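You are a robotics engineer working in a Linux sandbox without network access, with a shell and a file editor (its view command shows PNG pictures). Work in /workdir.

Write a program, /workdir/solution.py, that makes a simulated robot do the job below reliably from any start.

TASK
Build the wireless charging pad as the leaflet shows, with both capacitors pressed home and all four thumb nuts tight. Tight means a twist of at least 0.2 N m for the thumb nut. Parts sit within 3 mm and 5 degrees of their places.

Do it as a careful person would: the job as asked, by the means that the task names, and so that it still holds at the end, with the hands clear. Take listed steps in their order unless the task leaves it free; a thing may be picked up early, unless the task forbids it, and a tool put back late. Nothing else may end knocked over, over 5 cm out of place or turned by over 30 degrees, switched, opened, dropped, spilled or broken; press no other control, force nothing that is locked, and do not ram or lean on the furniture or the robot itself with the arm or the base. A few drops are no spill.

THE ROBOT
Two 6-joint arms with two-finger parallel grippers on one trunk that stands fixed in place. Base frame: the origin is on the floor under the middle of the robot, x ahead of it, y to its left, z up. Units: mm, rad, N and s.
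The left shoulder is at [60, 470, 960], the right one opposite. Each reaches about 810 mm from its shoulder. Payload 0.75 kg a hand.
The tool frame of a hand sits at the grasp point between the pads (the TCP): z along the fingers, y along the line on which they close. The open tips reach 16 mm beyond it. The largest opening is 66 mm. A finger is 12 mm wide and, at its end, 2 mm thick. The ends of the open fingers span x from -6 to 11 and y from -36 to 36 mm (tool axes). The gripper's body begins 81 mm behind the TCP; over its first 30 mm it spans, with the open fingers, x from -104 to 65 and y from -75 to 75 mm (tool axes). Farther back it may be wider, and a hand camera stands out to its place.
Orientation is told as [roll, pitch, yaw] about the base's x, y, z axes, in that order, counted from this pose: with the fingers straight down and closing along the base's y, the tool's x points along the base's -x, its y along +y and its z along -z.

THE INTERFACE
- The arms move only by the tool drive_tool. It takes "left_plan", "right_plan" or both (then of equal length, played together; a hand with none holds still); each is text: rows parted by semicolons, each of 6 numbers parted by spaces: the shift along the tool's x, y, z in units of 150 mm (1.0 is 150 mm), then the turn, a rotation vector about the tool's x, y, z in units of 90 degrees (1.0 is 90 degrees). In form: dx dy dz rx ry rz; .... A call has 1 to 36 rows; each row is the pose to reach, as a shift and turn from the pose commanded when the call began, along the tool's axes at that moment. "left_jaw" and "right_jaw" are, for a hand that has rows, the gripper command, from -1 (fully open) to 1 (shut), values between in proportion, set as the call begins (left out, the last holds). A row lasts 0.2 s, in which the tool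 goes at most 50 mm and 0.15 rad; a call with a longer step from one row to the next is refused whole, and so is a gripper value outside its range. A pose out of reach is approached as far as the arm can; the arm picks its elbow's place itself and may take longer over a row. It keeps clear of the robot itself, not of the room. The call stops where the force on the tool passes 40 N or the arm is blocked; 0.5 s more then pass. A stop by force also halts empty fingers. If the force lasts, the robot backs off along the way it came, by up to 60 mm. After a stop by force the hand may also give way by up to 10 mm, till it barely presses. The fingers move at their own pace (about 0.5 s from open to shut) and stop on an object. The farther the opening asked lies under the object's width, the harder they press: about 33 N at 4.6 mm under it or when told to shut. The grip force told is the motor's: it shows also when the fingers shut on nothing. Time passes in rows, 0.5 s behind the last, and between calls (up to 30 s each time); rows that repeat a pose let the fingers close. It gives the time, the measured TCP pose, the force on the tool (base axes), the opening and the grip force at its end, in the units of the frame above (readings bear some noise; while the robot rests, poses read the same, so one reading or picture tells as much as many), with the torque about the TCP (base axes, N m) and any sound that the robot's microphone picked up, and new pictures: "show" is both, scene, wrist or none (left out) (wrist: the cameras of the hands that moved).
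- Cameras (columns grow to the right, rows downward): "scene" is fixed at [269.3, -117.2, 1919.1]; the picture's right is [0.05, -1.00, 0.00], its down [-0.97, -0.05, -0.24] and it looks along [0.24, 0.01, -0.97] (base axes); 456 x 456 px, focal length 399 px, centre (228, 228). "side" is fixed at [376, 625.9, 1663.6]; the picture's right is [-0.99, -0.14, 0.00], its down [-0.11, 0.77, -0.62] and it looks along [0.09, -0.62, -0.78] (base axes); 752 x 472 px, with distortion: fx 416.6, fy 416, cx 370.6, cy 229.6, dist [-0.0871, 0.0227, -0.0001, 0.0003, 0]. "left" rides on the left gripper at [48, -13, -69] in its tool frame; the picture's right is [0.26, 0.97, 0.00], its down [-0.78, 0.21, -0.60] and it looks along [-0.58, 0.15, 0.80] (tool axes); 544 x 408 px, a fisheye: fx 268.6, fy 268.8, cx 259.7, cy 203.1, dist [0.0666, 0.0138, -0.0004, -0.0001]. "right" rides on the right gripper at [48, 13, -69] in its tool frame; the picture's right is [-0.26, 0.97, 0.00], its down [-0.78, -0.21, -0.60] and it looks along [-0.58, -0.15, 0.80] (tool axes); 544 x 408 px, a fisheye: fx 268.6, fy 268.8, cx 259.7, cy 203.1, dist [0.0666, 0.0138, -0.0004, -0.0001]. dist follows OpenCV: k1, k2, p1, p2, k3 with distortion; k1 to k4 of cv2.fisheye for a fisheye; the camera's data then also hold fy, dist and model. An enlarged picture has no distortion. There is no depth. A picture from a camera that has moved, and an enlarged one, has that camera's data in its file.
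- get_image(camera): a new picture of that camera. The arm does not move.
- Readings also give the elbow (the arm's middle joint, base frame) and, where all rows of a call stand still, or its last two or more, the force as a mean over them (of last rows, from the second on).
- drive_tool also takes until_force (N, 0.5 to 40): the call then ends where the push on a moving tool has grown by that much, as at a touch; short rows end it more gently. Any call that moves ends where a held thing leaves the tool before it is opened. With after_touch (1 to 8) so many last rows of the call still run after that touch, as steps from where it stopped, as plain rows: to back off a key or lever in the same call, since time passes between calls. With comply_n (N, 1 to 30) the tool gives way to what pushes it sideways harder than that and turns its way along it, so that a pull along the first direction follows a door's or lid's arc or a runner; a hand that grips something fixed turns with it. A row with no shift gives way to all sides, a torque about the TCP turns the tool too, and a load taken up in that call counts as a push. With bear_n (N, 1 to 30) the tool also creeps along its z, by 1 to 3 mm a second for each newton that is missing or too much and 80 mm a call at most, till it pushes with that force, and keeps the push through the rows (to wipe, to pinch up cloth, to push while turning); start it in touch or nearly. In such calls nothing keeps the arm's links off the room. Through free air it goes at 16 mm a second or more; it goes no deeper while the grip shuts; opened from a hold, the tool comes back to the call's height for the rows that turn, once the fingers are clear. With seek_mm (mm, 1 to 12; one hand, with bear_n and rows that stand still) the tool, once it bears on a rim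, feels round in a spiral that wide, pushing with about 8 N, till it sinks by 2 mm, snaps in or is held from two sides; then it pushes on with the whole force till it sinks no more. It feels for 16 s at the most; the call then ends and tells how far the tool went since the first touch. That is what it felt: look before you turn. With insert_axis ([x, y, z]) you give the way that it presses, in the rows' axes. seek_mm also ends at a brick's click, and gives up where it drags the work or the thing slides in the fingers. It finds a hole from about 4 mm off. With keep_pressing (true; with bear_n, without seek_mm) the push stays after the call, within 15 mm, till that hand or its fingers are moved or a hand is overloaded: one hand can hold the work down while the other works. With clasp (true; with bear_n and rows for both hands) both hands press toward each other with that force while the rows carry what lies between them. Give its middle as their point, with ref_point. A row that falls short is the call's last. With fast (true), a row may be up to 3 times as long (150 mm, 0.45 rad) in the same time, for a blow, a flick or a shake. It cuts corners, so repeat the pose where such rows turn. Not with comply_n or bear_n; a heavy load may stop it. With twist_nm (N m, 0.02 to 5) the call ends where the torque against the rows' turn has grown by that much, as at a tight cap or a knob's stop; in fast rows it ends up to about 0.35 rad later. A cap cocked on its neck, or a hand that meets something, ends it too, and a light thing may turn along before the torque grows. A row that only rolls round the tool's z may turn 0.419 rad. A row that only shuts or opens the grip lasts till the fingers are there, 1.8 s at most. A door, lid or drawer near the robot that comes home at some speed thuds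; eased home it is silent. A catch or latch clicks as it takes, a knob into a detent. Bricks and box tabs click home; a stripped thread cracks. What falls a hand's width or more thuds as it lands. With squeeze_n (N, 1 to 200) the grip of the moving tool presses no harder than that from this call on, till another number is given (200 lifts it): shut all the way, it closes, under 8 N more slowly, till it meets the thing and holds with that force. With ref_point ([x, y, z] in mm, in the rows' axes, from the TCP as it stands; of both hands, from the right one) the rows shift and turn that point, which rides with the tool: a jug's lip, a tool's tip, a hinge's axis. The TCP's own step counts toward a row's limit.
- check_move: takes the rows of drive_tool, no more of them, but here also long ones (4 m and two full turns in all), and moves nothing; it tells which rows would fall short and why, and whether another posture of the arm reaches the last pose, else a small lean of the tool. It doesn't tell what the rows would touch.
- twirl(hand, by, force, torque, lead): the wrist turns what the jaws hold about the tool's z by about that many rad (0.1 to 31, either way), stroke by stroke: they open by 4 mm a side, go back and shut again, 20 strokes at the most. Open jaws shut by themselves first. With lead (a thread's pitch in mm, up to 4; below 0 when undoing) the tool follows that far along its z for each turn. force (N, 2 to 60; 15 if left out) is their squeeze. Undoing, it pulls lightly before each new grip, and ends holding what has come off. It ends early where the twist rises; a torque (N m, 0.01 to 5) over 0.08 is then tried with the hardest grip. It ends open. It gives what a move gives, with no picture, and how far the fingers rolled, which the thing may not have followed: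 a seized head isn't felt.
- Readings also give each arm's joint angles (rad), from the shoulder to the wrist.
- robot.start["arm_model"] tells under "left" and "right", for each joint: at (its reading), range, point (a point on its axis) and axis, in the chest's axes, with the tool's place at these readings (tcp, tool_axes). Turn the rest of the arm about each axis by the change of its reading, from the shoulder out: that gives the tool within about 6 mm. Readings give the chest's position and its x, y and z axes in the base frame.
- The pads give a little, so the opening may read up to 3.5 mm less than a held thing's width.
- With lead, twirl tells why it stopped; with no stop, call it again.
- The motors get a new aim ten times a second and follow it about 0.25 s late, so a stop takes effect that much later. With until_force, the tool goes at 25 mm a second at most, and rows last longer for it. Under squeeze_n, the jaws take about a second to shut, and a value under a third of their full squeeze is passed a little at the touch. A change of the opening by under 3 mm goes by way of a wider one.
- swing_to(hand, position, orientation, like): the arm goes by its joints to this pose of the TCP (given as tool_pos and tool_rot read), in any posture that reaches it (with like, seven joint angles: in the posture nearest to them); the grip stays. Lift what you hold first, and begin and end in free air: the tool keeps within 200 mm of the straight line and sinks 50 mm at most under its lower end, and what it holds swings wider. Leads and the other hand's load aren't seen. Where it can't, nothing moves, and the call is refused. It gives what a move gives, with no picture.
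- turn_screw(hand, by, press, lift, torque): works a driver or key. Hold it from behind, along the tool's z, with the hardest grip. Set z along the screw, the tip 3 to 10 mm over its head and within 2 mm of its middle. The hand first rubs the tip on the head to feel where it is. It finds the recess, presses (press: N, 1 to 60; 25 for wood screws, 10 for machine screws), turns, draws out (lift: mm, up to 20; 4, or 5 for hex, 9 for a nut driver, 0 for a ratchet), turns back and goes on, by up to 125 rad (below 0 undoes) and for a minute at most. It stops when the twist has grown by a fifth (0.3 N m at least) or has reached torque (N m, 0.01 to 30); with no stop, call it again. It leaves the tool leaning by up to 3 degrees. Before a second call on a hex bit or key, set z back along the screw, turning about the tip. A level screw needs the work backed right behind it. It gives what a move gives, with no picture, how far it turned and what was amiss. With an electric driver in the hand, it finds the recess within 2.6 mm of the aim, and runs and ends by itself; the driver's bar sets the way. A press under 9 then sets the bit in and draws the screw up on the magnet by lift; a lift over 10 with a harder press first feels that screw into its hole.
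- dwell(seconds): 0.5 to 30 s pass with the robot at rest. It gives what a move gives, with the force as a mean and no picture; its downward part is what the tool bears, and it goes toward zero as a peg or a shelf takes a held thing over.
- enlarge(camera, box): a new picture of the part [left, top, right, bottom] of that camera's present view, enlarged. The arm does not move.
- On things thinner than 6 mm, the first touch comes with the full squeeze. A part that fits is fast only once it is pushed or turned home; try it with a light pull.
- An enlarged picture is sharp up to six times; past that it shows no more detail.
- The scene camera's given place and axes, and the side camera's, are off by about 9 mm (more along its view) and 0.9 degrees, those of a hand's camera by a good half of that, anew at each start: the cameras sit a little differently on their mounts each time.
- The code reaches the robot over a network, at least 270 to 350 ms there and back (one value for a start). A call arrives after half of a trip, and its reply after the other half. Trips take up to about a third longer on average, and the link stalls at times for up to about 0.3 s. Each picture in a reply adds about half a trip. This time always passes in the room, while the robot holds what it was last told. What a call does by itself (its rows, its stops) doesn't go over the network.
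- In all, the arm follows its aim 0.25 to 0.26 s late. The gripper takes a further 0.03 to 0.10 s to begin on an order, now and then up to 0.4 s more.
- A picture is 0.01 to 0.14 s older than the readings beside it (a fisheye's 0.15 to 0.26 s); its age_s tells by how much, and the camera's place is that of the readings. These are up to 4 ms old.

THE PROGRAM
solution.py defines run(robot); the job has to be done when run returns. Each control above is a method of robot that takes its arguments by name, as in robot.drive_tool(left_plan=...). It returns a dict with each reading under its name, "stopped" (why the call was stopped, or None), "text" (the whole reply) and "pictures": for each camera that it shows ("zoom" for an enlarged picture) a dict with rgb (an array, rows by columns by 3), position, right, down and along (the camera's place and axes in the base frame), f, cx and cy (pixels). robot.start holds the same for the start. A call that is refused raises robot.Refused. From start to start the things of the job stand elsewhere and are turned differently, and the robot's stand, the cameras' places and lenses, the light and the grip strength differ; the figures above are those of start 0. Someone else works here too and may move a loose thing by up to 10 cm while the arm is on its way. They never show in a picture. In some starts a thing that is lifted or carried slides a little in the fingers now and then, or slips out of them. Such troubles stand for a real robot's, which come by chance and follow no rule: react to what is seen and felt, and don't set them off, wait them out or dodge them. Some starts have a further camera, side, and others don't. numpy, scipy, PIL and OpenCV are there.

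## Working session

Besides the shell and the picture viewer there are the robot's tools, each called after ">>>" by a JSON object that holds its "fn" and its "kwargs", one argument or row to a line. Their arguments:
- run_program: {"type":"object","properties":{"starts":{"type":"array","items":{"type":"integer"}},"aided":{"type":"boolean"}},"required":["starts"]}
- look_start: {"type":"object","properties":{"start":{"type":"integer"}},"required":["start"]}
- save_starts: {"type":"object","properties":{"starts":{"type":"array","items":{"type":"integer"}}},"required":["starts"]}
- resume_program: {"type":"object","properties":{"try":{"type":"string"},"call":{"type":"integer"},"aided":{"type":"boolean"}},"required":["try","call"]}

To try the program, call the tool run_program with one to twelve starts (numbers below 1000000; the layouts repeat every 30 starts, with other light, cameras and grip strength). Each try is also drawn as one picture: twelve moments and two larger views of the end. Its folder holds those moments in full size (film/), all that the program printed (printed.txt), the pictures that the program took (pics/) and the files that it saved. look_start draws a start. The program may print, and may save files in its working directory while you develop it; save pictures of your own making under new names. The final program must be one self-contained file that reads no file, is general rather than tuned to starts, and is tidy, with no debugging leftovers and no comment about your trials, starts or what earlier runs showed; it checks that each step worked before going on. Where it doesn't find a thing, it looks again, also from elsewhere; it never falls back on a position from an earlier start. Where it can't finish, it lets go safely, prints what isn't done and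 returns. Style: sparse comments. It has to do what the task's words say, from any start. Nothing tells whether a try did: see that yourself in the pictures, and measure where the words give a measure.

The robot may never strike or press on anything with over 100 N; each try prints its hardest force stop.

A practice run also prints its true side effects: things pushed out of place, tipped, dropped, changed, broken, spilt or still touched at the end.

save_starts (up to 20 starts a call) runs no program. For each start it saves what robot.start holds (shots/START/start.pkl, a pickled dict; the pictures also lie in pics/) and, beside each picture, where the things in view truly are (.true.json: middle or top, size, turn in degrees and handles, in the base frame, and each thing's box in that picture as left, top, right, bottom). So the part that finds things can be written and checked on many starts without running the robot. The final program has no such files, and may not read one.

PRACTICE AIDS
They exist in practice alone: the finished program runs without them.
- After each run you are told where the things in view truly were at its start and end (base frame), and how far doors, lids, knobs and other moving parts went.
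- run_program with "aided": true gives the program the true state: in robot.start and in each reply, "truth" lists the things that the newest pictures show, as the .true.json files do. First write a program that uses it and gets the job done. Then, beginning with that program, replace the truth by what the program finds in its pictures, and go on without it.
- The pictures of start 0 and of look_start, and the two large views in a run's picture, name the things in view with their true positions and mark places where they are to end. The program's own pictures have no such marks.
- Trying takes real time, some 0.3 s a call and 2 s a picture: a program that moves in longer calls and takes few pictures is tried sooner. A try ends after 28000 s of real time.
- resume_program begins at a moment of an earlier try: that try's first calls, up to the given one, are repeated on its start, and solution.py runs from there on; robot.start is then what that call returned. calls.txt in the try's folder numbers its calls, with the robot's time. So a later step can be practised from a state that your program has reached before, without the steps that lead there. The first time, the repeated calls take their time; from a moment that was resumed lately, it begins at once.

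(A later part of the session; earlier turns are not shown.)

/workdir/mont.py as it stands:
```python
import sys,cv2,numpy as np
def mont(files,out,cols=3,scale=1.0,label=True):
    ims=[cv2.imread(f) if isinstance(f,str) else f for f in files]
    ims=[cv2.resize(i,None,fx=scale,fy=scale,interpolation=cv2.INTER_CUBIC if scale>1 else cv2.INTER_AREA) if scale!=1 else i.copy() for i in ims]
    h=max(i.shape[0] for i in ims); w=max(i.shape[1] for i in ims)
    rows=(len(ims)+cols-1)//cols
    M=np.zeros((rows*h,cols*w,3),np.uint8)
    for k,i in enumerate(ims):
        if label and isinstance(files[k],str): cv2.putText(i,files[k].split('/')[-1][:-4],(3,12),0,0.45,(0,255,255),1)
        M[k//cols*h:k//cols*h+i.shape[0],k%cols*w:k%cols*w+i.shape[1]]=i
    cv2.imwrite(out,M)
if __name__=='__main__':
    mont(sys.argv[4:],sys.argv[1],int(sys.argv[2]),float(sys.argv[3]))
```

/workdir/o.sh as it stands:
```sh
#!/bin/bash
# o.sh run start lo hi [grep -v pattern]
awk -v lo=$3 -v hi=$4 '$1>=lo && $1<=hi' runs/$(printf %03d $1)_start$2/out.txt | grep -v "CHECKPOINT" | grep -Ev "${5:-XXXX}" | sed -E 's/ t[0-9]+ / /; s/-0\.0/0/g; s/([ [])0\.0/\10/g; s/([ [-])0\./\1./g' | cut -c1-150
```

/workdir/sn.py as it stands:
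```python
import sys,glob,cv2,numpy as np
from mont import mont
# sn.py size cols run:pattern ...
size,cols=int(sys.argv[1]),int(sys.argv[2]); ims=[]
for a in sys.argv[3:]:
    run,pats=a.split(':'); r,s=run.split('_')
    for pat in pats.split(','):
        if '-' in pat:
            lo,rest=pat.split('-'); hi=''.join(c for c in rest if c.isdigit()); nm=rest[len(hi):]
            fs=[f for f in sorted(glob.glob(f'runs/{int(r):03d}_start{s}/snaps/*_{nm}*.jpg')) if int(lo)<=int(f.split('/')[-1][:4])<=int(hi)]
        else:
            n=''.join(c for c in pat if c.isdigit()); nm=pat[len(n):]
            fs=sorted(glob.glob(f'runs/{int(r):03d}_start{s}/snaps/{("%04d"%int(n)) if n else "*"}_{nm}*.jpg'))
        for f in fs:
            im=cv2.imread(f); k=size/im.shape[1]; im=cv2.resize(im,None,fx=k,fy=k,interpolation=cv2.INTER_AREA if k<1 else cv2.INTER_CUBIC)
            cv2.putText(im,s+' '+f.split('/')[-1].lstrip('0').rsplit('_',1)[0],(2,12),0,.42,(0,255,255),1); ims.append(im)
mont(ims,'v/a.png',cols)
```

```bash
cd /workdir && cat src/35_relief.py src/40_find.py src/45_detect.py
```

```text
# ---------------------------------------------------------------- heights

def round_kernel(radius):
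    return np.uint8(np.hypot(*np.meshgrid(*[steps_to(radius, 1)] * 2)) <= radius + .3)


class Relief:
    """The height of everything on the bench, on a grid of 1 mm."""

    def __init__(self, centre):
        self.origin = np.round(centre[:2]) - (300, 720)
        self.height = np.full((700, 1440), BENCH - 100, np.float32)
        self.grown = {}

    def plus(self, shapes):
        relief = copy.copy(self)
        relief.height, relief.grown = self.height.copy(), {}
        for shape, T in shapes:
            for (_, rings), (normals, offsets) in zip(shape.solids, shape.planes):
                cells = self.cells(apply(T, rings).reshape(-1, 3))
                (i0, j0), (i1, j1) = np.min(cells, 1), np.max(cells, 1) + 1
                x, y = np.arange(i0, i1)[:, None] + self.origin[0] - T[0, 3], np.arange(j0, j1) + self.origin[1] - T[1, 3]
                top, bottom = np.inf, -np.inf
                for (a, b, c), offset in zip(normals @ T[:3, :3].T, offsets):
                    z = (offset + .3 * np.hypot(a, b) - a * x - b * y) / (c if abs(c) > 1e-4 else 1e-4) + T[2, 3]
                    top, bottom = (np.minimum(top, z), bottom) if c > -1e-4 else (top, np.maximum(bottom, z))
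                window = relief.height[i0:i1, j0:j1]
                window[:] = np.where(top > np.maximum(bottom, window), top, window)
        return relief

    def cells(self, points):
        return tuple(np.clip((points[..., k] - self.origin[k] + .5).astype(np.int32), 0, self.height.shape[k] - 1) for k in (0, 1))

    def under(self, points, margin=0):
        """The greatest height within the margin of each point."""
        if margin not in self.grown:
            self.grown[margin] = cv2.dilate(self.height, round_kernel(margin)) if margin else self.height
        return self.grown[margin][self.cells(points)]

    def floor(self, points):
        """The height with all that is thin left out."""
        if 'floor' not in self.grown:
            self.grown['floor'] = np.maximum(cv2.morphologyEx(self.height, cv2.MORPH_OPEN, np.ones((27, 27))), BENCH)
        return self.grown['floor'][self.cells(points)]

    def room(self, points):
        """How far the surface stays level round each point."""
        if 'room' not in self.grown:
            level = (cv2.morphologyEx(self.height, cv2.MORPH_GRADIENT, np.ones((3, 3))) < .3) & (self.height > BENCH - 1)
            self.grown['room'] = cv2.distanceTransform(np.uint8(level), cv2.DIST_L2, 5)
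        return self.grown['room'][self.cells(points)]

    def clearance(self, poses, cloud, margin):
        """For each pose of a cloud of points: how far it could sink."""
        out = np.zeros(len(poses))
        for k in range(0, len(poses), 400):
            some = np.float32(poses[k:k + 400])
            points = np.float32(cloud) @ some[:, :3, :3].transpose(0, 2, 1) + some[:, None, :3, 3]
            out[k:k + 400] = (points[..., 2] - self.under(points, margin)).min(1)
        return out


# ---------------------------------------------------------------- finding the base, and learning each arm's errors from it

def level_grid(centre, half, z, step):
    half = np.broadcast_to(half, 2)
    x, y = np.meshgrid(centre[0] + steps_to(half[0], step), centre[1] + steps_to(half[1], step))
    return np.dstack([x, y, np.full(x.shape, z)])


def find_base(view, centre, spread, yaws):
    """Looks for the pattern of black brackets round the given place."""
    step, half = 2., 70
    points = level_grid(centre, spread + half * step, BENCH + PLATE + 3, step)
    colours, seen = view.colours(points)
    grey = colours.mean(2) + 10
    dark = (np.clip((.85 - grey / cv2.morphologyEx(grey, cv2.MORPH_CLOSE, np.ones((11, 11)))) / .3, 0, 1) * seen).astype(np.float32)
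    dark = (cv2.GaussianBlur(dark, (0, 0), 1.2) - cv2.GaussianBlur(dark, (0, 0), 5)) * seen
    found = []
    for scale, yaw in itertools.product((.92, .96, 1, 1.04, 1.08), yaws):
        pattern = np.zeros((2 * half + 1,) * 2, np.uint8)
        for look, rings in BASE.solids:
            if look == 'black':
                corners = (rings[0] @ rot_z(yaw).T)[:, :2] * scale / step + half
                cv2.fillConvexPoly(pattern, np.round(corners * 8).astype(np.int32), 255, cv2.LINE_AA, 3)
        _, score, _, (i, j) = cv2.minMaxLoc(cv2.matchTemplate(dark, np.float32(pattern / pattern.sum()), cv2.TM_CCORR))
        hub = view.eye + (points[j + half, i + half] - view.eye) / scale
        found.append((score, pose(hub - UP * 3, rot_z(yaw))))
    found.sort(key=lambda v: -v[0])
    guesses = []
    for _, T in found[:60]:
        if len(guesses) < 2 or all(abs(wrap(yaw_of(T) - yaw_of(other))) > .4 for other in guesses):
            guesses.append(T)
    fits = [Fit([view], BASE, T, belief(40, 40, 40, .3, .3, .3), 10.) for T in guesses[:7]]
    best = max(fits, key=lambda fit: fit.support)
    return best if best.support > .6 and best.count > 250 else None


def find_fingers(arm, pictures):
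    """Where the open fingers truly are, in the tool's frame as the camera's told place has it."""
    shape, views = fingers(66.), [View(picture, arm.told_mount) for picture in pictures]
    guesses = [pose(d) for d in grid(steps_to(16, 1.6), steps_to(12, 1.5), steps_to(16, 4))]
    scores = sum(Outline(view, shape, np.eye(4), 100).scores(guesses, 3.) for view in views[:2])
    return Fit(views, shape, np.eye(4), belief(6, 6, 6, .006, .006, .006), 7., guesses[scores.argmax()])


def calibrate(arms, sightings, places):
    """Fits joint offsets, shoulders and camera mounts to sightings of shapes that stand level. Returns their places."""
    n = 15 * len(arms)
    spreads = np.r_[np.tile(np.r_[[.05] * 6, 3, 3, 2, np.ones(6)], len(arms)), 3, .006, .006, np.tile([50, 50, .2], len(places))]
    doubts = {arm: np.linalg.cholesky(np.linalg.inv(arm.fingers.weight) + np.diag([.2, .2, .2, .002, .002, .002]) ** 2) for arm in arms}

    def settings(x):
        trunk = nudged(pose((450, 0, BENCH)), np.r_[0, 0, x[n:n + 3], 0]) @ pose((-450, 0, -BENCH))
        values = {arm: (v[:6], shifted(trunk, v[6:9]), inv(nudged(arm.fingers.pose, doubts[arm] @ v[9:])) @ arm.told_mount)
                  for arm, v in zip(arms, x[:n].reshape(-1, 15))}
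        return values, {shape: flat(*T[:2, 3] + v[:2], T[2, 3], yaw_of(T) + v[2])
                        for (shape, T), v in zip(places.items(), x[n + 3:].reshape(-1, 3))}

    seen = []
    for arm, view, shape, fit in sightings:
        doubt = np.linalg.inv(fit.weight) + np.diag([.25, .25, .25, .001, .001, .001]) ** 2 * (1 if shape is BASE else 4)
        seen.append((arm, view.joints, view.camera, shape, fit.pose, np.linalg.inv(np.linalg.cholesky(doubt))))

    def residuals(x):
        values, where = settings(x)
        out = []
        for arm, q, camera, shape, T, weight in seen:
            offset, root, mount = values[arm]
            miss = weight @ difference(camera @ inv(root @ fk(arm.side, q + offset) @ mount) @ where[shape], T)
            out.append(miss / (1 + miss @ miss / 60) ** .25)
        return np.r_[np.concatenate(out), x / spreads]

    values, where = settings(least_squares(residuals, np.zeros(len(spreads)), x_scale=spreads, method='lm', ftol=1e-4).x)
    for arm in arms:
        arm.offset, arm.root, arm.mount = values[arm]
    return where


def white_balance(views, base):
    """The gains that make the grey plate grey."""
    found = []
    for view in views:
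        colours, seen = view.colours(apply(base, level_grid((20, 0), (100, 80), 0, 4)))
        found.append(colours[seen & (colours.min(2) > 60) & (colours.max(2) < 235)])
    cast = np.median(np.log(np.vstack(found) / np.vstack(found).mean(1, keepdims=True)), 0)
    return views[0].gain * np.exp(-cast)


# ---------------------------------------------------------------- finding the trays and the parts

HUES = {'mat': (-.165, -.085), 'tray': (-.105, .075), 'grey': (0, -.02), 'red': (.9, -.06), 'gold': (.25, -.92),
        'copper': (.45, -.32), 'pink': (.22, .03), 'beige': (.07, -.28)}


def share_of(hue, tones):
    """How surely each tone is of that hue and of no other."""
    odds = {}
    for name, (a, b) in HUES.items():
        spread = .045 + .18 * np.hypot(a, b)
        odds[name] = (1 + ((tones[..., 1] - a) ** 2 + (tones[..., 2] - b) ** 2) / (8 * spread ** 2)) ** -6
    return odds[hue] / sum(odds.values())


def worth(view, points):
    """A view counts for more the nearer it is and the steeper it looks down."""
    sight = view.eye - points
    return np.maximum(sight[..., 2], 0) ** 3 / (sight ** 2).sum(-1) ** 2.5 * 1e5


def evidence(views, points, hue, shade=0):
    """How far the views agree on the hue at a grid of points; with a shade, also on its being lighter or darker than round about."""
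    total, weights = np.zeros(points.shape[:2]), np.zeros(points.shape[:2])
    for view in views:
        rows, columns = np.nonzero(view.inside(view.project(points[::6, ::6])) & (worth(view, points[::6, ::6]) > .04))
        if len(rows):
            window = np.s_[max(6 * rows.min() - 6, 0):6 * rows.max() + 7, max(6 * columns.min() - 6, 0):6 * columns.max() + 7]
            colours, seen = view.colours(points[window])
            tones = tone(colours)
            share, weight = share_of(hue, tones), seen * worth(view, points[window])
            if shade:
                about = cv2.medianBlur(np.uint8(tones[..., 0] * 40), 31) / 40
                share *= np.clip(.5 + shade * (tones[..., 0] - about) / .3, 0, 1)
            total[window] += share * weight
            weights[window] += weight
    return np.float32(total / (weights + .02))


def match(image, outlines, step, ring=6.):
    """For each place of some outlines: the mean of the image inside them, less most of that just outside."""
    half = int((np.abs(np.vstack(outlines)).max() + ring) / step) + 2
    inside = np.zeros((2 * half + 1,) * 2, np.uint8)
    for outline in outlines:
        cv2.fillConvexPoly(inside, cv2.convexHull(np.int32(np.round((outline / step + half) * 8))), 1, cv2.LINE_8, 3)
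    outside = cv2.dilate(inside, round_kernel(int(ring / step))) - inside
    return cv2.filter2D(image, -1, np.float32(inside / inside.sum() - .7 * outside / outside.sum()), borderType=cv2.BORDER_CONSTANT)


def find_fixtures(views, near):
    """The places of the two trays and of the bench."""
    points = level_grid(near, (330, 600), BENCH + 6, 4.)
    blue, found = evidence(views, points, 'tray'), []
    outlines = [tray.solids[0][1][0, :, :2] for tray in TRAYS]
    for yaw in steps_to(15, 1) * DEG:
        _, score, _, (i, j) = cv2.minMaxLoc(match(blue, [outline @ rot_z(yaw)[:2, :2].T for outline in outlines], 4., 16.))
        found.append((score, flat(*points[j, i, :2], BENCH, yaw)))
    middle, places = max(found, key=lambda v: v[0])[1], {}
    bare, views = views, [view.among([(TABLE, middle)]) for view in views]
    for tray, outline in zip(TRAYS, outlines):
        centre, found = outline.mean(0), []
        for yaw in yaw_of(middle) + steps_to(12, 1.5) * DEG:
            scores = match(blue, [(outline - centre) @ rot_z(yaw)[:2, :2].T], 4., 16.)
            scores[np.linalg.norm(points - apply(middle, np.r_[centre, 0]), axis=2) > 110] = 0
            _, score, _, (i, j) = cv2.minMaxLoc(scores)
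            found.append((score, flat(*points[j, i, :2], BENCH, yaw) @ flat(*-centre, 0)))
        guess = max(found, key=lambda v: v[0])[1]
        fits = [Fit(views, tray, guess, belief(30, 30, .3, .001, .001, .08), reach) for reach in (7., 14.)]
        fit = max(fits, key=lambda fit: fit.support)
        if fit.support < .3:
            raise Trouble('a tray was not found')
        places[tray] = fit.pose
    middle = mean_pose(list(places.values()))
    views = [view.among(list(places.items()) + [(FLOOR, middle), (BACKDROP, middle)]) for view in bare]
    edge = Fit(views, TABLE, middle, belief(15, .1, .1, .0001, .0001, .02), 10.)
    return {TABLE: edge.pose if edge.support > .15 else middle, FLOOR: middle, **places}


def best_views(views, point, count=3):
    seeing = [view for view in views if view.inside(view.project(point), 15)]
    return sorted(seeing, key=lambda view: -worth(view, point))[:count]


def tidy(kind, T):
    """A round part's turn about its own axis can't be seen: it is taken as the one that has its y level."""
    if not kind.round:
        return T
    if abs(T[2, 2]) > .99:
        return T @ flat(0, 0, 0, -yaw_of(T) * np.sign(T[2, 2]))
    y = unit(np.cross(T[:3, 2], UP))
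    return pose(T[:3, 3], np.c_[np.cross(y, T[:3, 2]), y, T[:3, 2]])


def levelled(kind, T, relief):
    """The pose in which the part lies flat on what is under it, if there is such a one close by."""
    ups = np.vstack([kind.rests @ turn[:3, :3] for turn in kind.turns])
    up = ups[(ups @ T[2, :3]).argmax()]
    axis = T[:3, :3] @ up
    if axis[2] < np.cos(12 * DEG):
        return None
    T = pose(T[:3, 3], rot_exp(unit(np.cross(axis, UP)) * np.arccos(min(axis[2], 1))) @ T[:3, :3])
    corners = apply(T, kind.shape.corners)
    feet = corners[corners[:, 2] < corners[:, 2].min() + .5]
    ground = relief.under(feet.mean(0) + np.linspace(0, .9, 12)[:, None, None] * (feet - feet.mean(0)))
    drops = np.array([np.median(ground), ground.max()]) - feet[:, 2].min()
    drop = drops[np.abs(drops).argmin()]
    return raised(T, drop) if abs(drop) < 4.5 else None


def right_way_up(views, T):
    """Above 0 where the capacitor's print and legs are seen where T has them, below 0 where at the other end."""
    total = 0.
    for view, (side, turn) in itertools.product(views, ((1, np.eye(4)), (-1, HALF_TURNS[2]))):
        P, sight = T @ turn, view.eye - T[:3, 3]
        facing, nearness = P[:3, 2] @ unit(sight), 300 / norm(sight)
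        if facing > .15:
            colours, seen = view.colours(apply(P, level_grid((0, 0), (11, 2.5), 14.8, .8)))
            red = tone(view.sample(view.project(apply(P, level_grid((0, 0), (17, 7), 14.8, 1.)))))[..., 1]
            pale = 1 - tone(colours)[..., 1] / max(np.percentile(red, 85), .5)
            total += side * facing * nearness * (np.clip(pale - .2, -.2, .2) * seen).mean()
        for x in (-15, 15) if abs(facing) < .6 else ():
            points = apply(P, grid(x + np.array([-4., 0, 4]), [0], (-17.5, -18.5, -19.5)).reshape(3, 3, 3))
            colours, seen = view.among([(CAPACITOR_BODY, P)]).colours(points, 3.)
            left, middle, right = tone(colours).mean(1) * (1, 2, 2)
            total += side * seen.all() * nearness * .2 * min(norm(middle - left), norm(middle - right), norm(middle - (left + right) / 2), .4)
    return total


def sunk(kind, T, relief):
    """How deep the part would lie in what is under it."""
    points = apply(T, kind.shape.points[::3])
    return np.max(np.min([relief.under(points + d) for d in grid((-2, 2), (-2, 2), [0])], 0) - points[:, 2])


def fit_loose(views, kind, guesses, relief, reach=6.):
    """The best of the fits from some guesses, laid flat where that suits the views as well."""
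    fits = sorted((Fit(views, kind.shape, T, belief(6, 6, 4, .25, .25, .3), reach, doubtful=True) for T in guesses),
                  key=lambda fit: -fit.support)
    best = None
    for fit in [fit for fit in fits[:3] if fit.support >= fits[0].support - .2]:
        fit.flat, level = False, levelled(kind, tidy(kind, fit.pose), relief)
        if level is not None:
            other = Fit(views, kind.shape, level, belief(5, 5, .3, .004, .004, .3), 3., doubtful=True)
            other.flat, other.support = True, other.support + .1
            fit = other if other.support > fit.support else fit
        if fit.count < 30 or sunk(kind, fit.pose, relief) > 4:
            fit.support = 0.
        fit.merit = fit.support + .1 * (abs(fit.pose[2, 2]) > .95)
        best = fit if best is None or fit.merit > best.merit else best
    best.pose = tidy(kind, best.pose)
    return best


def fit_part(views, kind, guesses, relief, reach=6.):
    """As fit_loose, and with a capacitor the right way round."""
    fit = fit_loose(views, kind, guesses, relief, reach)
    if kind is CAPACITOR and fit.merit > .3:
        both = [fit, fit_loose(views, kind, [fit.pose @ HALF_TURNS[2]], relief, 3.)]
        fit = max(both, key=lambda fit: fit.support + 2 * right_way_up(views, fit.pose))
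    return fit


def tumbled(views, centre):
    """Poses, at any slant, in which a capacitor's body touches the planes that graze its red patch in each view."""
    normals, offsets = [], []
    for view in views:
        count, patches = cv2.connectedComponents(np.uint8(share_of('red', tone(view.rgb * view.gain)) > .6))
        hits = cv2.remap(np.float32(patches), np.float32(view.project(level_grid(centre, 10, centre[2], 2))), None, cv2.INTER_NEAREST)
        if hits.any():
            pixels = np.argwhere(patches == np.bincount(np.int32(hits[hits > 0])).argmax())[:, ::-1]
            rays, sight = view.rays(pixels), unit(centre - view.eye)
            for angle in np.arange(16) * PI / 8:
                out = rot_exp(sight * angle) @ unit(np.cross(sight, view.camera[:3, 0]))
                slopes = (rays @ out) / (rays @ sight)
                if view.inside(pixels[slopes.argmax()]):
                    normals.append(unit(out - slopes.max() * sight))
                    offsets.append(normals[-1] @ view.eye)
    if len(normals) < 12:
        return []
    normals, turns = np.array(normals), Rotation.random(6000, random_state=0).as_matrix()
    gaps = np.array(offsets) - normals @ centre - np.abs(normals @ turns) @ CAPACITOR_BODY.corners.max(0)
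    shifts = gaps @ normals @ np.linalg.inv(normals.T @ normals + .01 * np.eye(3))
    misfit, found = np.minimum(np.abs(gaps - shifts @ normals.T), 4).sum(1), []
    for k in np.argsort(misfit)[:30]:
        if len(found) < 3 and all(np.abs(np.diag(turns[k].T @ T[:3, :3])).min() < .92 for T in found):
            found.append(pose(centre + shifts[k], turns[k]))
    return found


def find_parts(views, kind, count, centre, half, relief, keep_out, known):
    """Up to so many fits of parts of a kind in an area, other than the known ones, the best first."""
    step = 4. if kind is COIL else 2.
    points = level_grid(centre, half, 0., step)
    floor, allowed = relief.floor(points), (relief.under(points, 4) > BENCH - 1) & (keep_out.under(points, 5) < BENCH)
    body, trials, images = kind.shape.solids[0][1].reshape(-1, 3), [], {}
    for up in kind.rests:
        height = 21 if kind is COVER else 39 if kind is SPACER and up[2] else 9
        if height not in images:
            images[height] = evidence(views, points + (floor + height)[..., None] * UP, kind.hue, kind.shade) * allowed
        yaws = [0.] if kind is COIL or (kind.round and up[2]) else np.arange(0, 180, 10) * DEG
        poses = [flat(0, 0, 0, yaw) @ kind.lying(up) for yaw in yaws]
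        scores = np.array([match(images[height], [apply(T, body)[:, :2]], step) for T in poses])
        trials.append((poses, scores.max(0), scores.argmax(0)))
    points[..., 2] = floor
    score, fits = np.max([trial[1] for trial in trials], 0), []
    for _ in range(2 * count + 10):
        peak = np.unravel_index(score.argmax(), score.shape)
        if score[peak] < .2 or sum(fit.merit > .8 + score[peak] for fit in fits) >= count:
            break
        distance = np.linalg.norm(points[..., :2] - points[peak][:2], axis=2)
        near = [view.among((kind.shape, fit.pose) for fit in fits) for view in best_views(views, points[peak] + 15 * UP)]
        guesses = []
        for poses, scores, which in trials:
            at = np.unravel_index(np.where(distance < 12, scores, -1).argmax(), score.shape)
            guesses += alternatives(near, kind, shifted(poses[which[at]], points[at]), relief)
        if kind is CAPACITOR:
            guesses += tumbled(near, points[peak] + 16 * UP)
        fit = fit_part(near, kind, guesses, relief)
        fit.merit += score[peak]
        score[distance < 12] = 0
        if fit.support > .45 and all(norm(fit.pose[:3, 3] - other.pose[:3, 3]) > 11 for other in fits + known):
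            fits.append(fit)
            corners = apply(fit.pose, body)[:, :2] - points[0, 0, :2]
            covered = cv2.fillConvexPoly(np.zeros(score.shape, np.uint8), cv2.convexHull(np.int32(corners / step + .5)), 1)
            score[cv2.dilate(covered, round_kernel(2)) > 0] = 0
    return sorted(fits, key=lambda fit: -fit.merit)[:count]


def alternatives(views, kind, T, relief):
    """Guesses at a part's pose, given where its outline lies."""
    if kind is COIL:
        turned = [T @ flat(0, 0, 0, yaw) for yaw in np.arange(0, 360, 3) * DEG]
        tab = np.array([apply(other, grid((80, 88, 102), (-24, -5, 0, 5, 24), [3])) for other in turned])
        beige = sum(share_of('beige', tone(view.sample(view.project(tab)))).mean(1) for view in views)
        return [turned[ndimage.uniform_filter1d(beige, 3, mode='wrap').argmax()]] if views else [T]
    if kind is COVER:
        return [T, raised(T, relief.under(apply(T, level_grid((0, 0), 80, 0, 4))).max() - T[2, 3])]
    return [T]
```

```bash
cd /workdir && ./o.sh 21 3 195 262 'base |home' | head -110
```

```text
195 refit coil .71 700 True [.2 .4 0 -.1 .1 .3]
197 reached [-.9 .1 .3 .3 .2 -.5]
198 shut 34.60 of 35.50 23.20
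198 held .55 700 [0 0 -.3 -.3 .2 -.1] w 34.6
198 skew [0 -.1] [0 0 0 -.1 -.1 0]
200 held .55 700 [-.2 0 0 .1 .2 -.1] w 34.6
201 held .53 700 [0 .1 -.1 .1 0 .1] w 34.6
201 lined up [0 0] [1.4 -2.1 25.9 -.6 -.2 -.1]
202 held .53 700 [0 0 0 -.1 -.1 0] w 34.6
202 lined up [0 0] [.8 -2.0 24.6 -.4 -.3 0]
203 held .54 700 [0 0 0 0 0 -.1] w 34.6
203 lined up [0 0] [.4 -1.4 24.7 -.5 -.1 .1]
204 lower 13.50 [-.1 -.4 13.0 -.5 -.1 -.1] [-.3 -1.8 -.2]
205 lower 7.50 [.1 -.2 6.3 -.5 -.1 -.2] [-.5 -2.5 .5]
206 lower 1.50 [.1 0 .7 -.5 0 -.1] [-.9 -.5 1.3]
207 lower -1.50 [.2 0 .3 -.5 -.1 -.1] [-2.8 3.4 4.0]
208 held .57 700 [.2 -.1 .1 0 .4 .4] w 34.6
208 in [-.2 -.4 0 -.2 .1 -.6]
212 inspect coil .68 1400 [.6 .1 -.3 .2 .1 -.4]
212 routes capacitor [1.7 5.0]
212 carry capacitor l(649,284,759 t3) w42 l33 q1.10 g9 -> l(513,32,773 t0) w42 l30 q0.80 g9 seat
214 refit capacitor .71 434 False [-.3 .1 1.5 -1.6 0 -1.1]
216 reached [-1.6 -.8 -1.3 -.4 .2 -.2]
217 shut 40.90 of 42 23.20
217 held .70 156 [.3 0 -.7 -.2 -.4 -.2] w 40.9
219 held .88 157 [.2 0 -.1 -.1 .1 -.1] w 40.9
220 held .82 157 [.1 0 .1 0 .7 0] w 40.9
220 lined up [0 0] [-.4 1.1 8.2 .4 .7 -.3]
221 held .84 157 [0 -.1 -.1 0 -.1 0] w 40.9
221 lined up [0 0] [-.4 .6 9.0 .1 -.1 -.1]
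222 lower 1.50 [-.1 -.2 5.1 0 -.4 -.3] [-1.8 1.1 4.4]
223 held .87 156 [-.2 .1 0 -.1 -.5 0] w 40.9
224 held .83 157 [.1 -.1 0 .1 .5 0] w 40.9
224 lined up [.3 -.3] [-.4 .8 9.7 .2 .5 0]
225 held .82 157 [0 0 0 0 .1 .1] w 40.9
225 lined up [.3 -.3] [-.4 1.2 8.3 .6 .4 -.2]
226 held .80 157 [.2 0 -.1 0 .4 .1] w 40.9
226 lined up [.3 -.3] [-.3 .6 10.1 .1 .4 -.2]
227 lower 1.50 [.4 -.2 4.9 0 .2 -.4] [-.6 .4 4.8]
228 held .87 156 [-.3 .1 -.1 -.1 -1.0 -.1] w 40.9
229 held .83 157 [.1 0 .1 0 .6 -.2] w 40.9
229 lined up [0 -.6] [-.4 .5 9.5 -.1 .6 0]
230 lower 1.50 [.3 0 5.2 -.1 .4 0] [-.9 -.2 4.9]
231 held .87 157 [-.1 0 -.1 -.2 -.5 0] w 40.9
232 held .83 157 [0 0 .1 .1 .2 0] w 40.9
232 lined up [.6 -.6] [.3 0 10.5 .1 .2 .1]
233 lower 1.50 [1.2 0 4.7 .1 .1 .1] [-2.5 2.4 5.4]
234 held .88 157 [0 0 -.1 0 -.1 0] w 40.9
235 held .79 157 [.2 0 .1 0 .8 0] w 40.9
235 lined up [-.3 -.9] [.4 -.3 10.5 0 .8 0]
236 lower 1.50 [.6 -.7 5.0 0 .6 -.1] [-1.4 .2 4.7]
237 held .87 158 [-.2 0 -.2 -.2 -.5 .1] w 40.9
238 held .84 158 [0 0 0 0 0 0] w 40.9
238 lined up [.9 .6] [.2 -.2 10.3 -.1 -.1 .1]
239 lower 1.50 [1.5 0 5.0 -.2 -.4 -.1] [-1.9 1.0 5.2]
240 held .88 157 [-.1 0 .1 -.1 0 0] w 40.9
241 held .78 158 [.3 0 0 0 1.1 0] w 40.9
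241 lined up [-.9 -.3] [.1 -.1 10.8 -.1 1.0 .4]
242 lower 1.50 [.4 -.1 5.0 -.1 .7 .3] [-.8 .3 5.0]
243 held .87 158 [-.3 0 -.1 0 -1.1 0] w 40.9
244 held .82 158 [.1 0 0 .1 .2 0] w 40.9
244 lined up [.3 1.2] [-.1 -.3 10.9 -.1 .2 0]
245 lower 1.50 [.2 .1 5.3 -.2 -.1 -.2] [-1.3 2.1 4.7]
246 held .88 158 [-.1 0 .1 -.1 -.2 0] w 40.9
247 held .82 158 [.2 -.1 0 .1 .4 .1] w 40.9
247 lined up [-1.2 .6] [-.3 .1 10.3 .1 .5 -.3]
248 lower 1.50 [-1.0 .1 5.7 -.1 .1 -.4] [-1.5 -.1 5.7]
249 held .85 158 [-.2 .1 0 0 -.5 0] w 40.9
250 held .84 158 [.2 0 -.1 0 .5 0] w 40.9
250 lined up [.6 -.6] [-.6 .4 8.4 .3 .6 .2]
251 lower 1.50 [1.2 .1 5.1 .3 .4 .1] [-1.7 2.6 4.2]
253 held .88 156 [-.3 0 .1 -.1 -.4 0] w 40.9
255 down [.2 -.3 .8 .1 -.1 -.1]
258 refit capacitor .92 226 True [-.4 -.6 -.6 -.1 -.2 -.9]
258 routes capacitor [5.0 1.5]
258 carry capacitor l(338,413,761 t0) w42 l30 q1.72 g9 -> l(514,32,773 t0) w42 l30 q0.84 g9 seat
259 refit capacitor .94 124 True [-1.1 .9 0 -.1 0 0]
261 reached [-.9 .7 .5 0 .4 -.5]
262 shut 40.90 of 42 23.30
262 held .91 124 [-.9 0 -.8 .2 -.3 .2] w 40.9
262 skew [.4 .5] [-.1 -.1 .3 .1 .4 0]
```

```bash
cd /workdir && ./o.sh 21 10 376 402 'base |home' ; echo; ./o.sh 21 16 190 236 'base |home|held'; echo;  ./o.sh 21 16 328 370 'base |home|held'
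```

```text
376 lower 1.50 [2.2 -.3 5.0 -.2 -.8 -.2] [-.5 -.9 5.8]
378 held .83 226 [-.4 0 .4 -.3 .6 -.4] w 40.8
380 down [-.3 .9 -.6 .3 .3 .1]
383 refit capacitor .90 226 True [-.4 -.2 -.5 -.1 0 -.2]
383 routes capacitor [8.3 .6]
383 carry capacitor l(558,176,761 t0) w42 l15 q1.02 g9 -> l(532,104,773 t0) w42 l15 q0.80 g9 seat
384 refit capacitor .94 226 True [0 .2 -.1 0 0 .2]
386 reached [-2.0 1.5 -3.2 .3 .5 .1]
387 shut 40.80 of 42 33.30
387 held .75 226 [.3 -.3 -.1 -.2 1.1 -.1] w 40.8
387 skew [-.2 -.8] [.1 0 -.2 -.4 -.6 0]
389 held .79 226 [-.2 0 .8 -.2 1.0 .1] w 40.8
390 held .82 226 [.1 0 -.1 -.1 .2 -.1] w 40.8
390 lined up [0 0] [.1 .8 11.1 -.2 .2 .2]
391 lower 1.50 [.2 .2 3.9 -.2 .1 .1] [-5.2 3.9 5.3]
392 lower -.50 [.7 .2 3.5 -.2 0 .1] [-7.2 5.4 7.9]
393 lower -2.50 [1.1 -.1 2.3 -.1 0 0] [-7.7 5.7 7.6]
394 held .83 226 [0 0 0 -.1 0 0] w 40.8
394 in [.9 .3 2.4 0 .1 .1]
395 press [532.2 104.3 782.0] [-4.9 4.0 10.6]
396 HEARD snap
396 press [531.9 104.5 779.2] [1.5 -1.3 11.3]
400 inspect capacitor .82 501 [.1 .1 -.3 -1.1 -2.2 -.5]
400 routes capacitor [8.2]
400 carry capacitor l(768,417,761 t0) w42 l45 q0.60 g9 -> l(525,-16,773 t0) w42 l45 q0.68 g9 seat
401 refit capacitor .89 132 True [1.0 -1.4 -.5 -.2 0 1.3]

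190 lower -1.50 [1.1 -.1 1.1 -.3 -.2 .1] [-1.0 .1 2.6]
191 lower -3.50 [1.3 -.1 .9 -.3 -.2 .1] [-1.0 .7 5.5]
192 lower -5.50 [1.5 -.1 .9 -.4 -.4 .1] [-1.4 -.4 8.0]
193 in [.6 .1 -.4 .1 .3 .2]
197 inspect coil .70 1400 [0 .1 .1 0 .3 .3]
197 routes capacitor [2.5 .3]
197 carry capacitor l(577,475,768 t3) w42 l10 q1.32 g9 -> l(506,115,773 t0) w42 l8 q0.86 g9 seat
199 refit capacitor .81 446 False [-.1 0 .5 .3 -.2 .3]
201 reached [-1.1 1.5 .2 0 0 .1]
202 shut 40.80 of 42 33.40
205 lined up [0 0] [1.4 1.8 10.0 .1 .1 .3]
206 lined up [0 0] [-.7 -.5 10.1 .1 0 .1]
207 lower 1.50 [-.3 -.7 4.7 .2 -.1 0] [-.3 .8 4.8]
209 lined up [.3 .3] [.1 .2 9.5 .1 0 .5]
210 lower 1.50 [.7 -.4 4.2 .1 -.2 .4] [-2.7 1.9 4.8]
212 lined up [.3 -.3] [.5 -.1 9.3 0 0 .1]
213 lower 1.50 [.6 -.5 4.5 0 -.1 0] [-.6 -.3 3.8]
215 lined up [-.6 .3] [-.8 1.1 9.7 -.1 -.1 -.1]
216 lined up [-.6 .3] [-.2 -1.4 9.5 .2 0 -.2]
217 lined up [-.6 .3] [-.4 .6 9.9 -.2 0 .1]
218 lower 1.50 [-.5 0 4.7 -.2 -.1 .1] [-1.4 .7 4.1]
220 lined up [-.3 0] [.2 .8 9.4 0 .1 .1]
221 lower 1.50 [.3 -.3 4.6 0 -.2 0] [-.3 .1 5.4]
223 lined up [0 -.6] [-.6 -.4 10.2 .1 0 -.4]
224 lined up [0 -.6] [-.7 -.4 9.5 .1 0 0]
225 lower 1.50 [.1 -.3 3.9 .1 0 .2] [-3.7 2.7 4.6]
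226 lower -.50 [.3 -.3 3.5 .2 -.1 .1] [-1.7 .9 5.5]
227 lower -2.50 [.8 -.1 2.6 .2 -.2 .2] [-3.9 2.3 7.5]
228 in [.6 -.1 2.7 0 -.2 .3]
229 press [507.8 116.3 785.2] [-2.0 1.5 10.4]
230 HEARD snap
230 press [507.6 116.1 782.0] [-4.2 3.7 11.7]
234 inspect capacitor .83 502 [0 -.1 -.1 .4 .8 .7]
234 routes capacitor [2.6]
234 carry capacitor l(344,410,766 t0) w20 l30 q1.72 g9 -> l(509,-4,773 t0) w20 l30 q0.63 g9 seat
235 refit capacitor .85 133 True [.4 0 .5 0 0 2.5]

329 down [-1.8 2.3 .6 .3 .4 -.2]
332 refit capacitor .92 124 True [-1.9 1.0 .3 0 0 -.5]
332 routes capacitor [2.5]
332 carry capacitor l(376,263,766 t0) w20 l30 q1.29 g9 -> l(510,-2,773 t0) w20 l30 q0.64 g9 seat
333 refit capacitor .95 133 True [0 .1 .4 0 0 .5]
335 reached [-1.3 .9 -1.2 .3 0 -.2]
336 shut 18.80 of 20 33.00
336 skew [0 -.1] [0 0 0 -.1 -.1 0]
339 lined up [0 0] [.4 -.6 11.6 -.6 0 0]
340 lower 1.50 [1.7 .6 5.0 -.7 .1 .3] [-5.3 5.3 6.5]
342 lined up [-.3 .3] [.2 -.2 9.5 .5 .3 .2]
343 lower 1.50 [.3 -.1 5.0 .3 .2 .3] [-.7 1.2 3.6]
345 lined up [-.6 0] [-.2 -1.3 10.0 .5 0 -.1]
346 lined up [-.6 0] [.3 -.6 10.5 -.3 .1 .1]
347 lower 1.50 [.7 .3 6.0 -.4 .1 .1] [0 .5 5.5]
349 lined up [.3 .6] [-.8 -.1 10.2 .3 0 0]
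350 lower 1.50 [0 .4 4.9 .1 .1 0] [-2.5 2.0 4.5]
352 lined up [.6 .6] [0 -.3 8.8 .2 -.1 .1]
353 lower 1.50 [1.0 .3 5.3 .1 -.1 .2] [-1.0 .8 4.1]
355 lined up [0 1.2] [.7 -.1 11.1 .3 -.1 -.1]
356 lower 1.50 [1.4 .6 5.1 .1 -.2 0] [-1.8 1.8 5.7]
358 lined up [-1.2 0] [-.7 -.4 11.1 .3 -.2 -.1]
359 lower 1.50 [-2.2 -.6 3.8 .3 .1 .1] [-7.5 6.0 5.7]
360 lower -.50 [-1.7 -.4 3.2 .2 .1 .1] [-5.4 5.5 7.4]
361 lower -2.50 [-1.5 -.4 2.7 .2 0 -.1] [-2.3 2.8 7.4]
362 in [-1.4 -.5 2.7 .2 -.1 -.1]
363 press [509.2 3.2 780.9] [-6.6 6.8 11.6]
364 HEARD snap
364 press [508.8 3.2 778.2] [-6.4 5.1 12.1]
368 inspect capacitor .77 472 [-.7 -.3 .2 .9 -1.8 .4]
368 routes spacer [.4 0 3.3 0]
368 carry spacer l(380,309,765 t0) w16 l0 q1.87 g9 -> l(314,124,771 t0) w16 l0 q1.55 g9 seat
369 refit spacer .86 215 True [.1 .1 .1 0 -.1 0]
```

```bash
cd /workdir && python3 sn.py 400 4 21_3:221h,223h,226h,228h 21_10:387-398h && python3 -c "
import cv2; print(cv2.imread('v/a.png').shape)"
```

```text
(800, 1600, 3)
```

View /workdir/v/a.png

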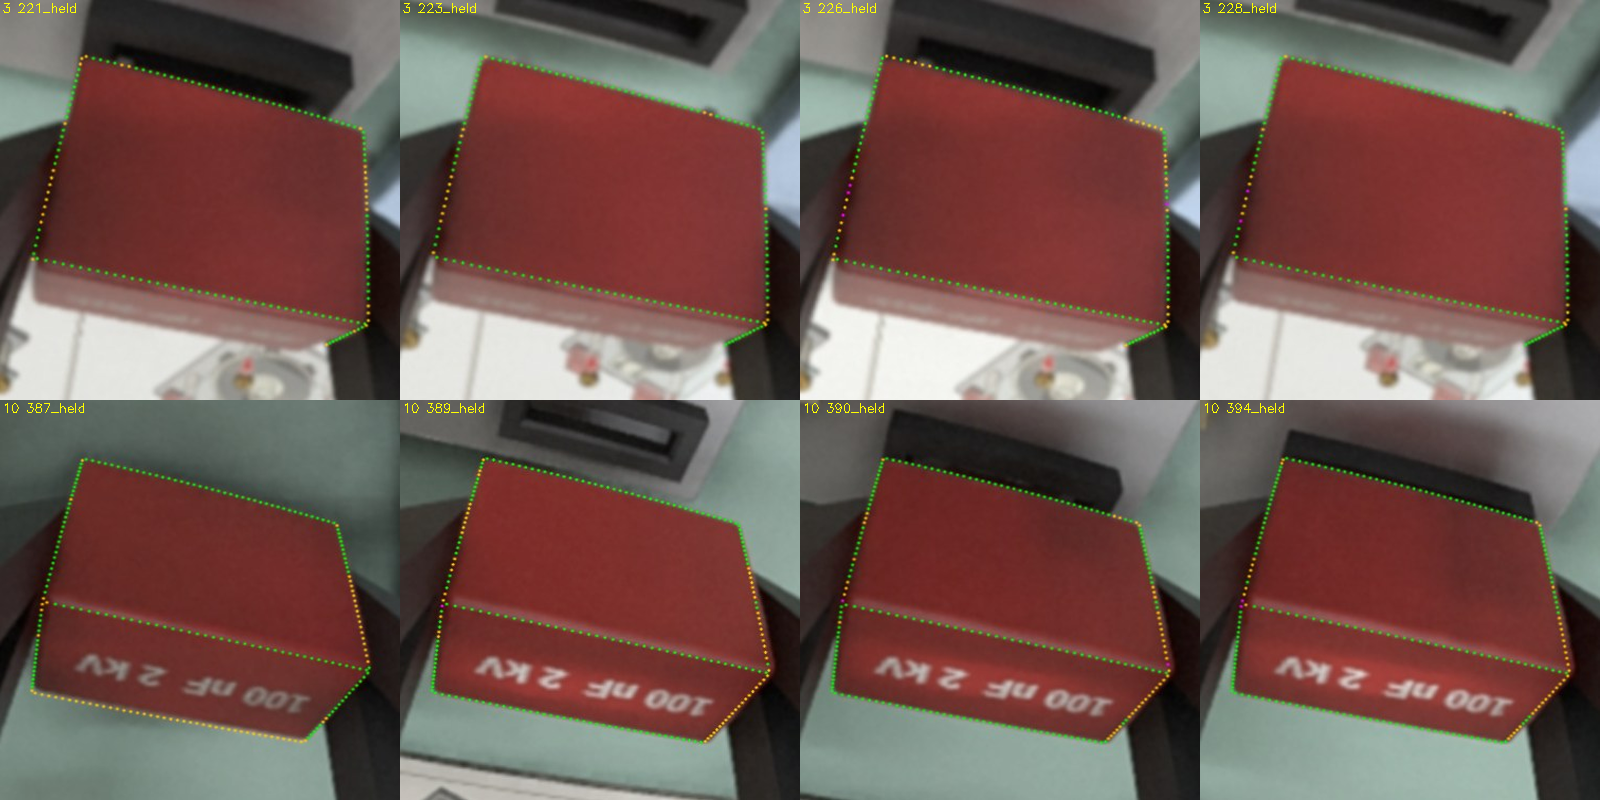

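```bash
cd /workdir && for s in 3 4 8 10 16 19; do echo -n "$s: "; awk '/carry/{c=($4=="capacitor")} c && /lower 1.50/{gsub(/[\[\]]/,""); printf "(%s,%s) %s F%s; ", $5,$6,$7,$13}' runs/021_start$s/out.txt | cut -c1-900; echo; done
```

```text
3: (-0.1,-0.2) 5.1 F4.4; (0.4,-0.2) 4.9 F4.8; (0.3,-0.0) 5.2 F4.9; (1.2,-0.0) 4.7 F5.4; (0.6,-0.7) 5.0 F4.7; (1.5,-0.0) 5.0 F5.2; (0.4,-0.1) 5.0 F5.0; (0.2,0.1) 5.3 F4.7; (-1.0,0.1) 5.7 F5.7; (1.2,0.1) 5.1 F4.2; (0.9,-0.5) 5.9 F6.9; (0.0,1.2) 5.2 F7.4; (0.6,0.2) 5.1 F7.4; (1.1,1.2) 5.9 F6.0; (0.4,0.0) 6.1 F7.8; (-0.1,0.8) 5.2 F8.2; (2.6,-0.5) 7.2 F7.3; (1.0,0.9) 6.0 F7.6; (-1.2,0.9) 4.7 F6.3; (1.6,-0.8) 5.9 F5.8; (1.3,-1.3) 5.8 F4.1; (0.9,-0.2) 4.9 F4.3; (0.5,1.0) 6.0 F6.5; (0.1,0.8) 5.1 F5.1; (0.6,1.3) 4.9 F4.3; (2.3,-0.4) 5.1 F5.1; (0.1,-1.4) 5.7 F4.6; (0.9,0.5) 6.1 F8.4; (0.8,0.5) 5.5 F6.0; (2.2,1.4) 6.6 F3.9; (1.5,-0.8) 5.7 F5.2; (2.3,-0.2) 6.1 F4.8; (1.1,-1.6) 5.1 F4.7; (0.3,0.3) 5.3 F5.2; (0.8,0.4) 5.5 F5.9; (0.6,0.2) 5.5 F7.2; (2.1,-0.5) 5.3 F3.3; (-0.0,0.4) 4.1 F5.9; (0.0,1.6) 5.0 F5.8; (-0.5,1.3) 5.2 F4.5; (1.0,0.5) 5.9 F8.2; (1.1,0.8) 6.2 F7.8; (1.2,0.4) 6.4 F6.1; (1.8,0.9) 6.8 F6

4: (1.7,0.5) 4.9 F4.6; (0.0,0.2) 4.7 F3.8; (-0.4,0.5) 5.0 F4.3; (0.4,0.0) 5.0 F4.5; (-0.0,0.0) 4.5 F5.6; (0.5,0.6) 4.5 F3.8; (-0.1,0.4) 4.7 F5.0; (-0.8,0.6) 4.6 F5.5; (1.8,0.3) 4.9 F6.3; (1.0,1.0) 4.6 F5.6; 

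8: (1.2,-0.1) 4.6 F5.6; (0.8,0.9) 4.3 F3.8; (0.3,0.6) 4.8 F3.0; (1.1,0.6) 4.7 F5.9; (1.0,0.4) 4.8 F4.9; (0.6,1.1) 4.6 F5.6; (2.6,0.8) 5.4 F5.4; (-0.6,-0.2) 5.3 F4.0; (0.6,1.0) 4.6 F4.3; (2.1,0.8) 4.7 F3.9; (-0.1,0.0) 5.2 F5.5; (1.3,-0.5) 5.4 F5.4; (0.6,0.1) 5.2 F6.6; (1.2,0.6) 5.9 F6.1; (0.5,0.8) 5.9 F7.2; (0.1,-0.8) 5.2 F6.1; (0.1,0.5) 5.4 F5.8; (0.6,-0.7) 5.5 F7.5; (0.3,1.6) 5.1 F7.3; (2.3,0.8) 5.5 F6.4; (0.6,0.2) 5.3 F7.3; (0.8,1.5) 5.8 F6.2; (-0.1,0.8) 5.3 F7.5; (1.9,0.5) 6.7 F5.2; (0.4,-0.6) 6.0 F8.0; (0.1,0.9) 5.4 F6.7; (0.4,0.8) 5.3 F6.3; (2.5,0.0) 6.3 F7.6; (1.6,-0.8) 6.1 F5.2; (0.1,1.3) 5.3 F6.5; (1.6,0.3) 5.5 F7.4; (1.1,-0.4) 5.8 F5.0; (0.2,0.6) 5.8 F7.5; (0.6,0.3) 5.7 F6.7; (-0.3,0.6) 5.3 F5.9; (1.5,0.8) 6.0 F6.3; (0.8,0.1) 5.8 F6.5; (2.0,-0.9) 6.0 F6.3; (0.1,1.1) 5.4 F6.2; (1.9,-0.3) 5.9 F6.7; (1.2,-0.2) 4.7 F4.5; (0.2,0.1) 5.0 F6.0; (-0.1,-0.1) 4.6 F6.4; (-0.1,0.9) 4.5 F5.2; (0

10: (1.3,-0.1) 4.7 F4.7; (-0.3,-0.1) 5.0 F5.4; (1.2,0.0) 5.1 F4.3; (0.8,-0.3) 5.1 F4.7; (-0.9,0.4) 5.1 F4.9; (1.6,-0.5) 4.5 F7.5; (0.1,0.2) 4.8 F3.8; (1.6,-0.1) 4.7 F4.6; (2.0,-0.4) 5.5 F7.3; (0.4,0.0) 4.5 F5.4; (1.3,-0.3) 5.3 F4.0; (0.7,-0.2) 4.8 F4.4; (0.7,-0.1) 4.8 F4.7; (0.4,-0.0) 5.1 F3.9; (1.2,-0.2) 4.7 F5.6; (0.9,-0.9) 4.6 F4.8; (1.4,-0.7) 5.1 F6.3; (0.1,-0.4) 4.2 F5.1; (0.6,-0.2) 4.7 F5.0; (-0.6,-0.2) 5.1 F4.3; (0.9,0.3) 5.2 F3.3; (0.8,-0.1) 5.1 F3.7; (0.2,-0.1) 4.3 F7.7; (-0.2,0.3) 5.0 F4.4; (1.0,-0.6) 4.6 F5.4; (2.2,-0.3) 5.1 F7.3; (1.2,1.2) 5.4 F6.4; (-0.2,-0.3) 5.5 F2.6; (2.0,-1.0) 4.5 F6.2; (2.2,-0.3) 5.0 F5.8; (0.2,0.2) 3.9 F5.3; (0.7,-1.6) 4.7 F3.1; (0.7,0.3) 6.1 F4.5; (0.6,0.2) 4.7 F7.9; (-0.0,0.4) 4.6 F4.9; (-0.1,-0.4) 4.4 F5.7; (-0.1,0.2) 5.0 F6.8; (0.8,-0.2) 5.4 F6.6; (-0.4,-1.9) 5.1 F1.9; (-1.1,0.2) 5.2 F3.5; (2.8,-2.3) 5.4 F5.8; (0.5,-0.4) 4.7 F9.4; (0.1,-0.4) 4.3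 F7.2; 

16: (-0.3,-0.7) 4.7 F4.8; (0.7,-0.4) 4.2 F4.8; (0.6,-0.5) 4.5 F3.8; (-0.5,0.0) 4.7 F4.1; (0.3,-0.3) 4.6 F5.4; (0.1,-0.3) 3.9 F4.6; (-0.3,-0.6) 5.0 F4.6; (-0.1,0.1) 4.6 F5.0; (0.7,-0.7) 5.6 F6.4; (-0.1,-0.9) 4.7 F6.4; (0.0,-0.3) 5.7 F3.5; (1.2,0.2) 2.2 F3.5; (1.6,0.4) 5.8 F6.1; (-0.2,0.2) 5.3 F3.6; (0.1,-0.9) 5.3 F4.1; (-0.5,-0.5) 4.9 F4.3; (0.8,1.0) 4.4 F6.2; (0.5,0.6) 4.9 F4.5; (0.4,-0.1) 4.8 F3.1; (0.9,0.1) 4.6 F3.8; (0.9,-1.5) 5.0 F4.7; (-0.1,1.2) 4.4 F4.8; (1.7,0.4) 5.5 F4.6; (-0.5,0.5) 4.3 F4.4; (-0.8,1.4) 4.5 F5.8; (2.2,-1.1) 5.6 F4.5; (1.7,0.6) 5.0 F6.5; (0.3,-0.1) 5.0 F3.6; (0.7,0.3) 6.0 F5.5; (0.0,0.4) 4.9 F4.5; (1.0,0.3) 5.3 F4.1; (1.4,0.6) 5.1 F5.7; (-2.2,-0.6) 3.8 F5.7; 

19: (0.5,-0.0) 6.4 F5.5; (0.2,0.6) 5.9 F8.8; (0.8,0.2) 6.4 F7.5; (0.5,0.1) 6.1 F5.5; (-0.6,0.6) 5.7 F7.0; (0.7,-0.9) 6.7 F8.1; (0.4,0.4) 6.5 F7.3; (1.0,0.0) 6.8 F8.8; (-0.5,0.3) 5.7 F6.8; (1.3,0.6) 7.2 F7.4; (0.6,0.5) 6.2 F7.9; (0.7,0.1) 6.4 F7.7; (0.1,0.4) 5.8 F7.6; (2.2,-2.2) 7.1 F6.7; (0.2,-0.1) 5.6 F6.5; (1.0,0.3) 6.5 F6.7; (1.0,0.4) 6.9 F8.0; (0.1,-0.8) 5.6 F6.6; (-0.4,-0.1) 5.4 F5.3; (0.2,0.1) 6.1 F9.1; (0.7,0.1) 6.2 F9.6; (-0.3,0.2) 5.4 F7.6; (1.2,0.1) 6.4 F6.5; (2.2,-0.6) 7.4 F8.9; (-0.5,0.3) 5.3 F7.1; (1.1,-0.3) 6.3 F6.1; (0.3,0.5) 6.3 F6.7; (0.0,0.5) 5.7 F7.5; (-0.5,-2.8) 6.2 F5.0; (0.0,0.5) 5.7 F6.2; (0.6,-0.1) 6.6 F7.9; (-0.1,0.4) 5.9 F7.1; (0.8,-0.3) 6.3 F5.3; (1.5,0.3) 6.9 F8.0; (-1.5,-0.3) 5.7 F5.8; (-0.6,-0.4) 5.5 F6.7; (3.1,-0.7) 7.0 F6.7; (-0.2,-0.1) 5.5 F6.4; (0.7,0.2) 6.3 F9.6; (0.6,-0.3) 5.7 F5.1; (0.3,0.4) 6.5 F7.1; (0.9,0.1) 6.7 F6.6; (0.5,0.4) 6.5 F7.9; (1.3,-0.2) 6.8
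```

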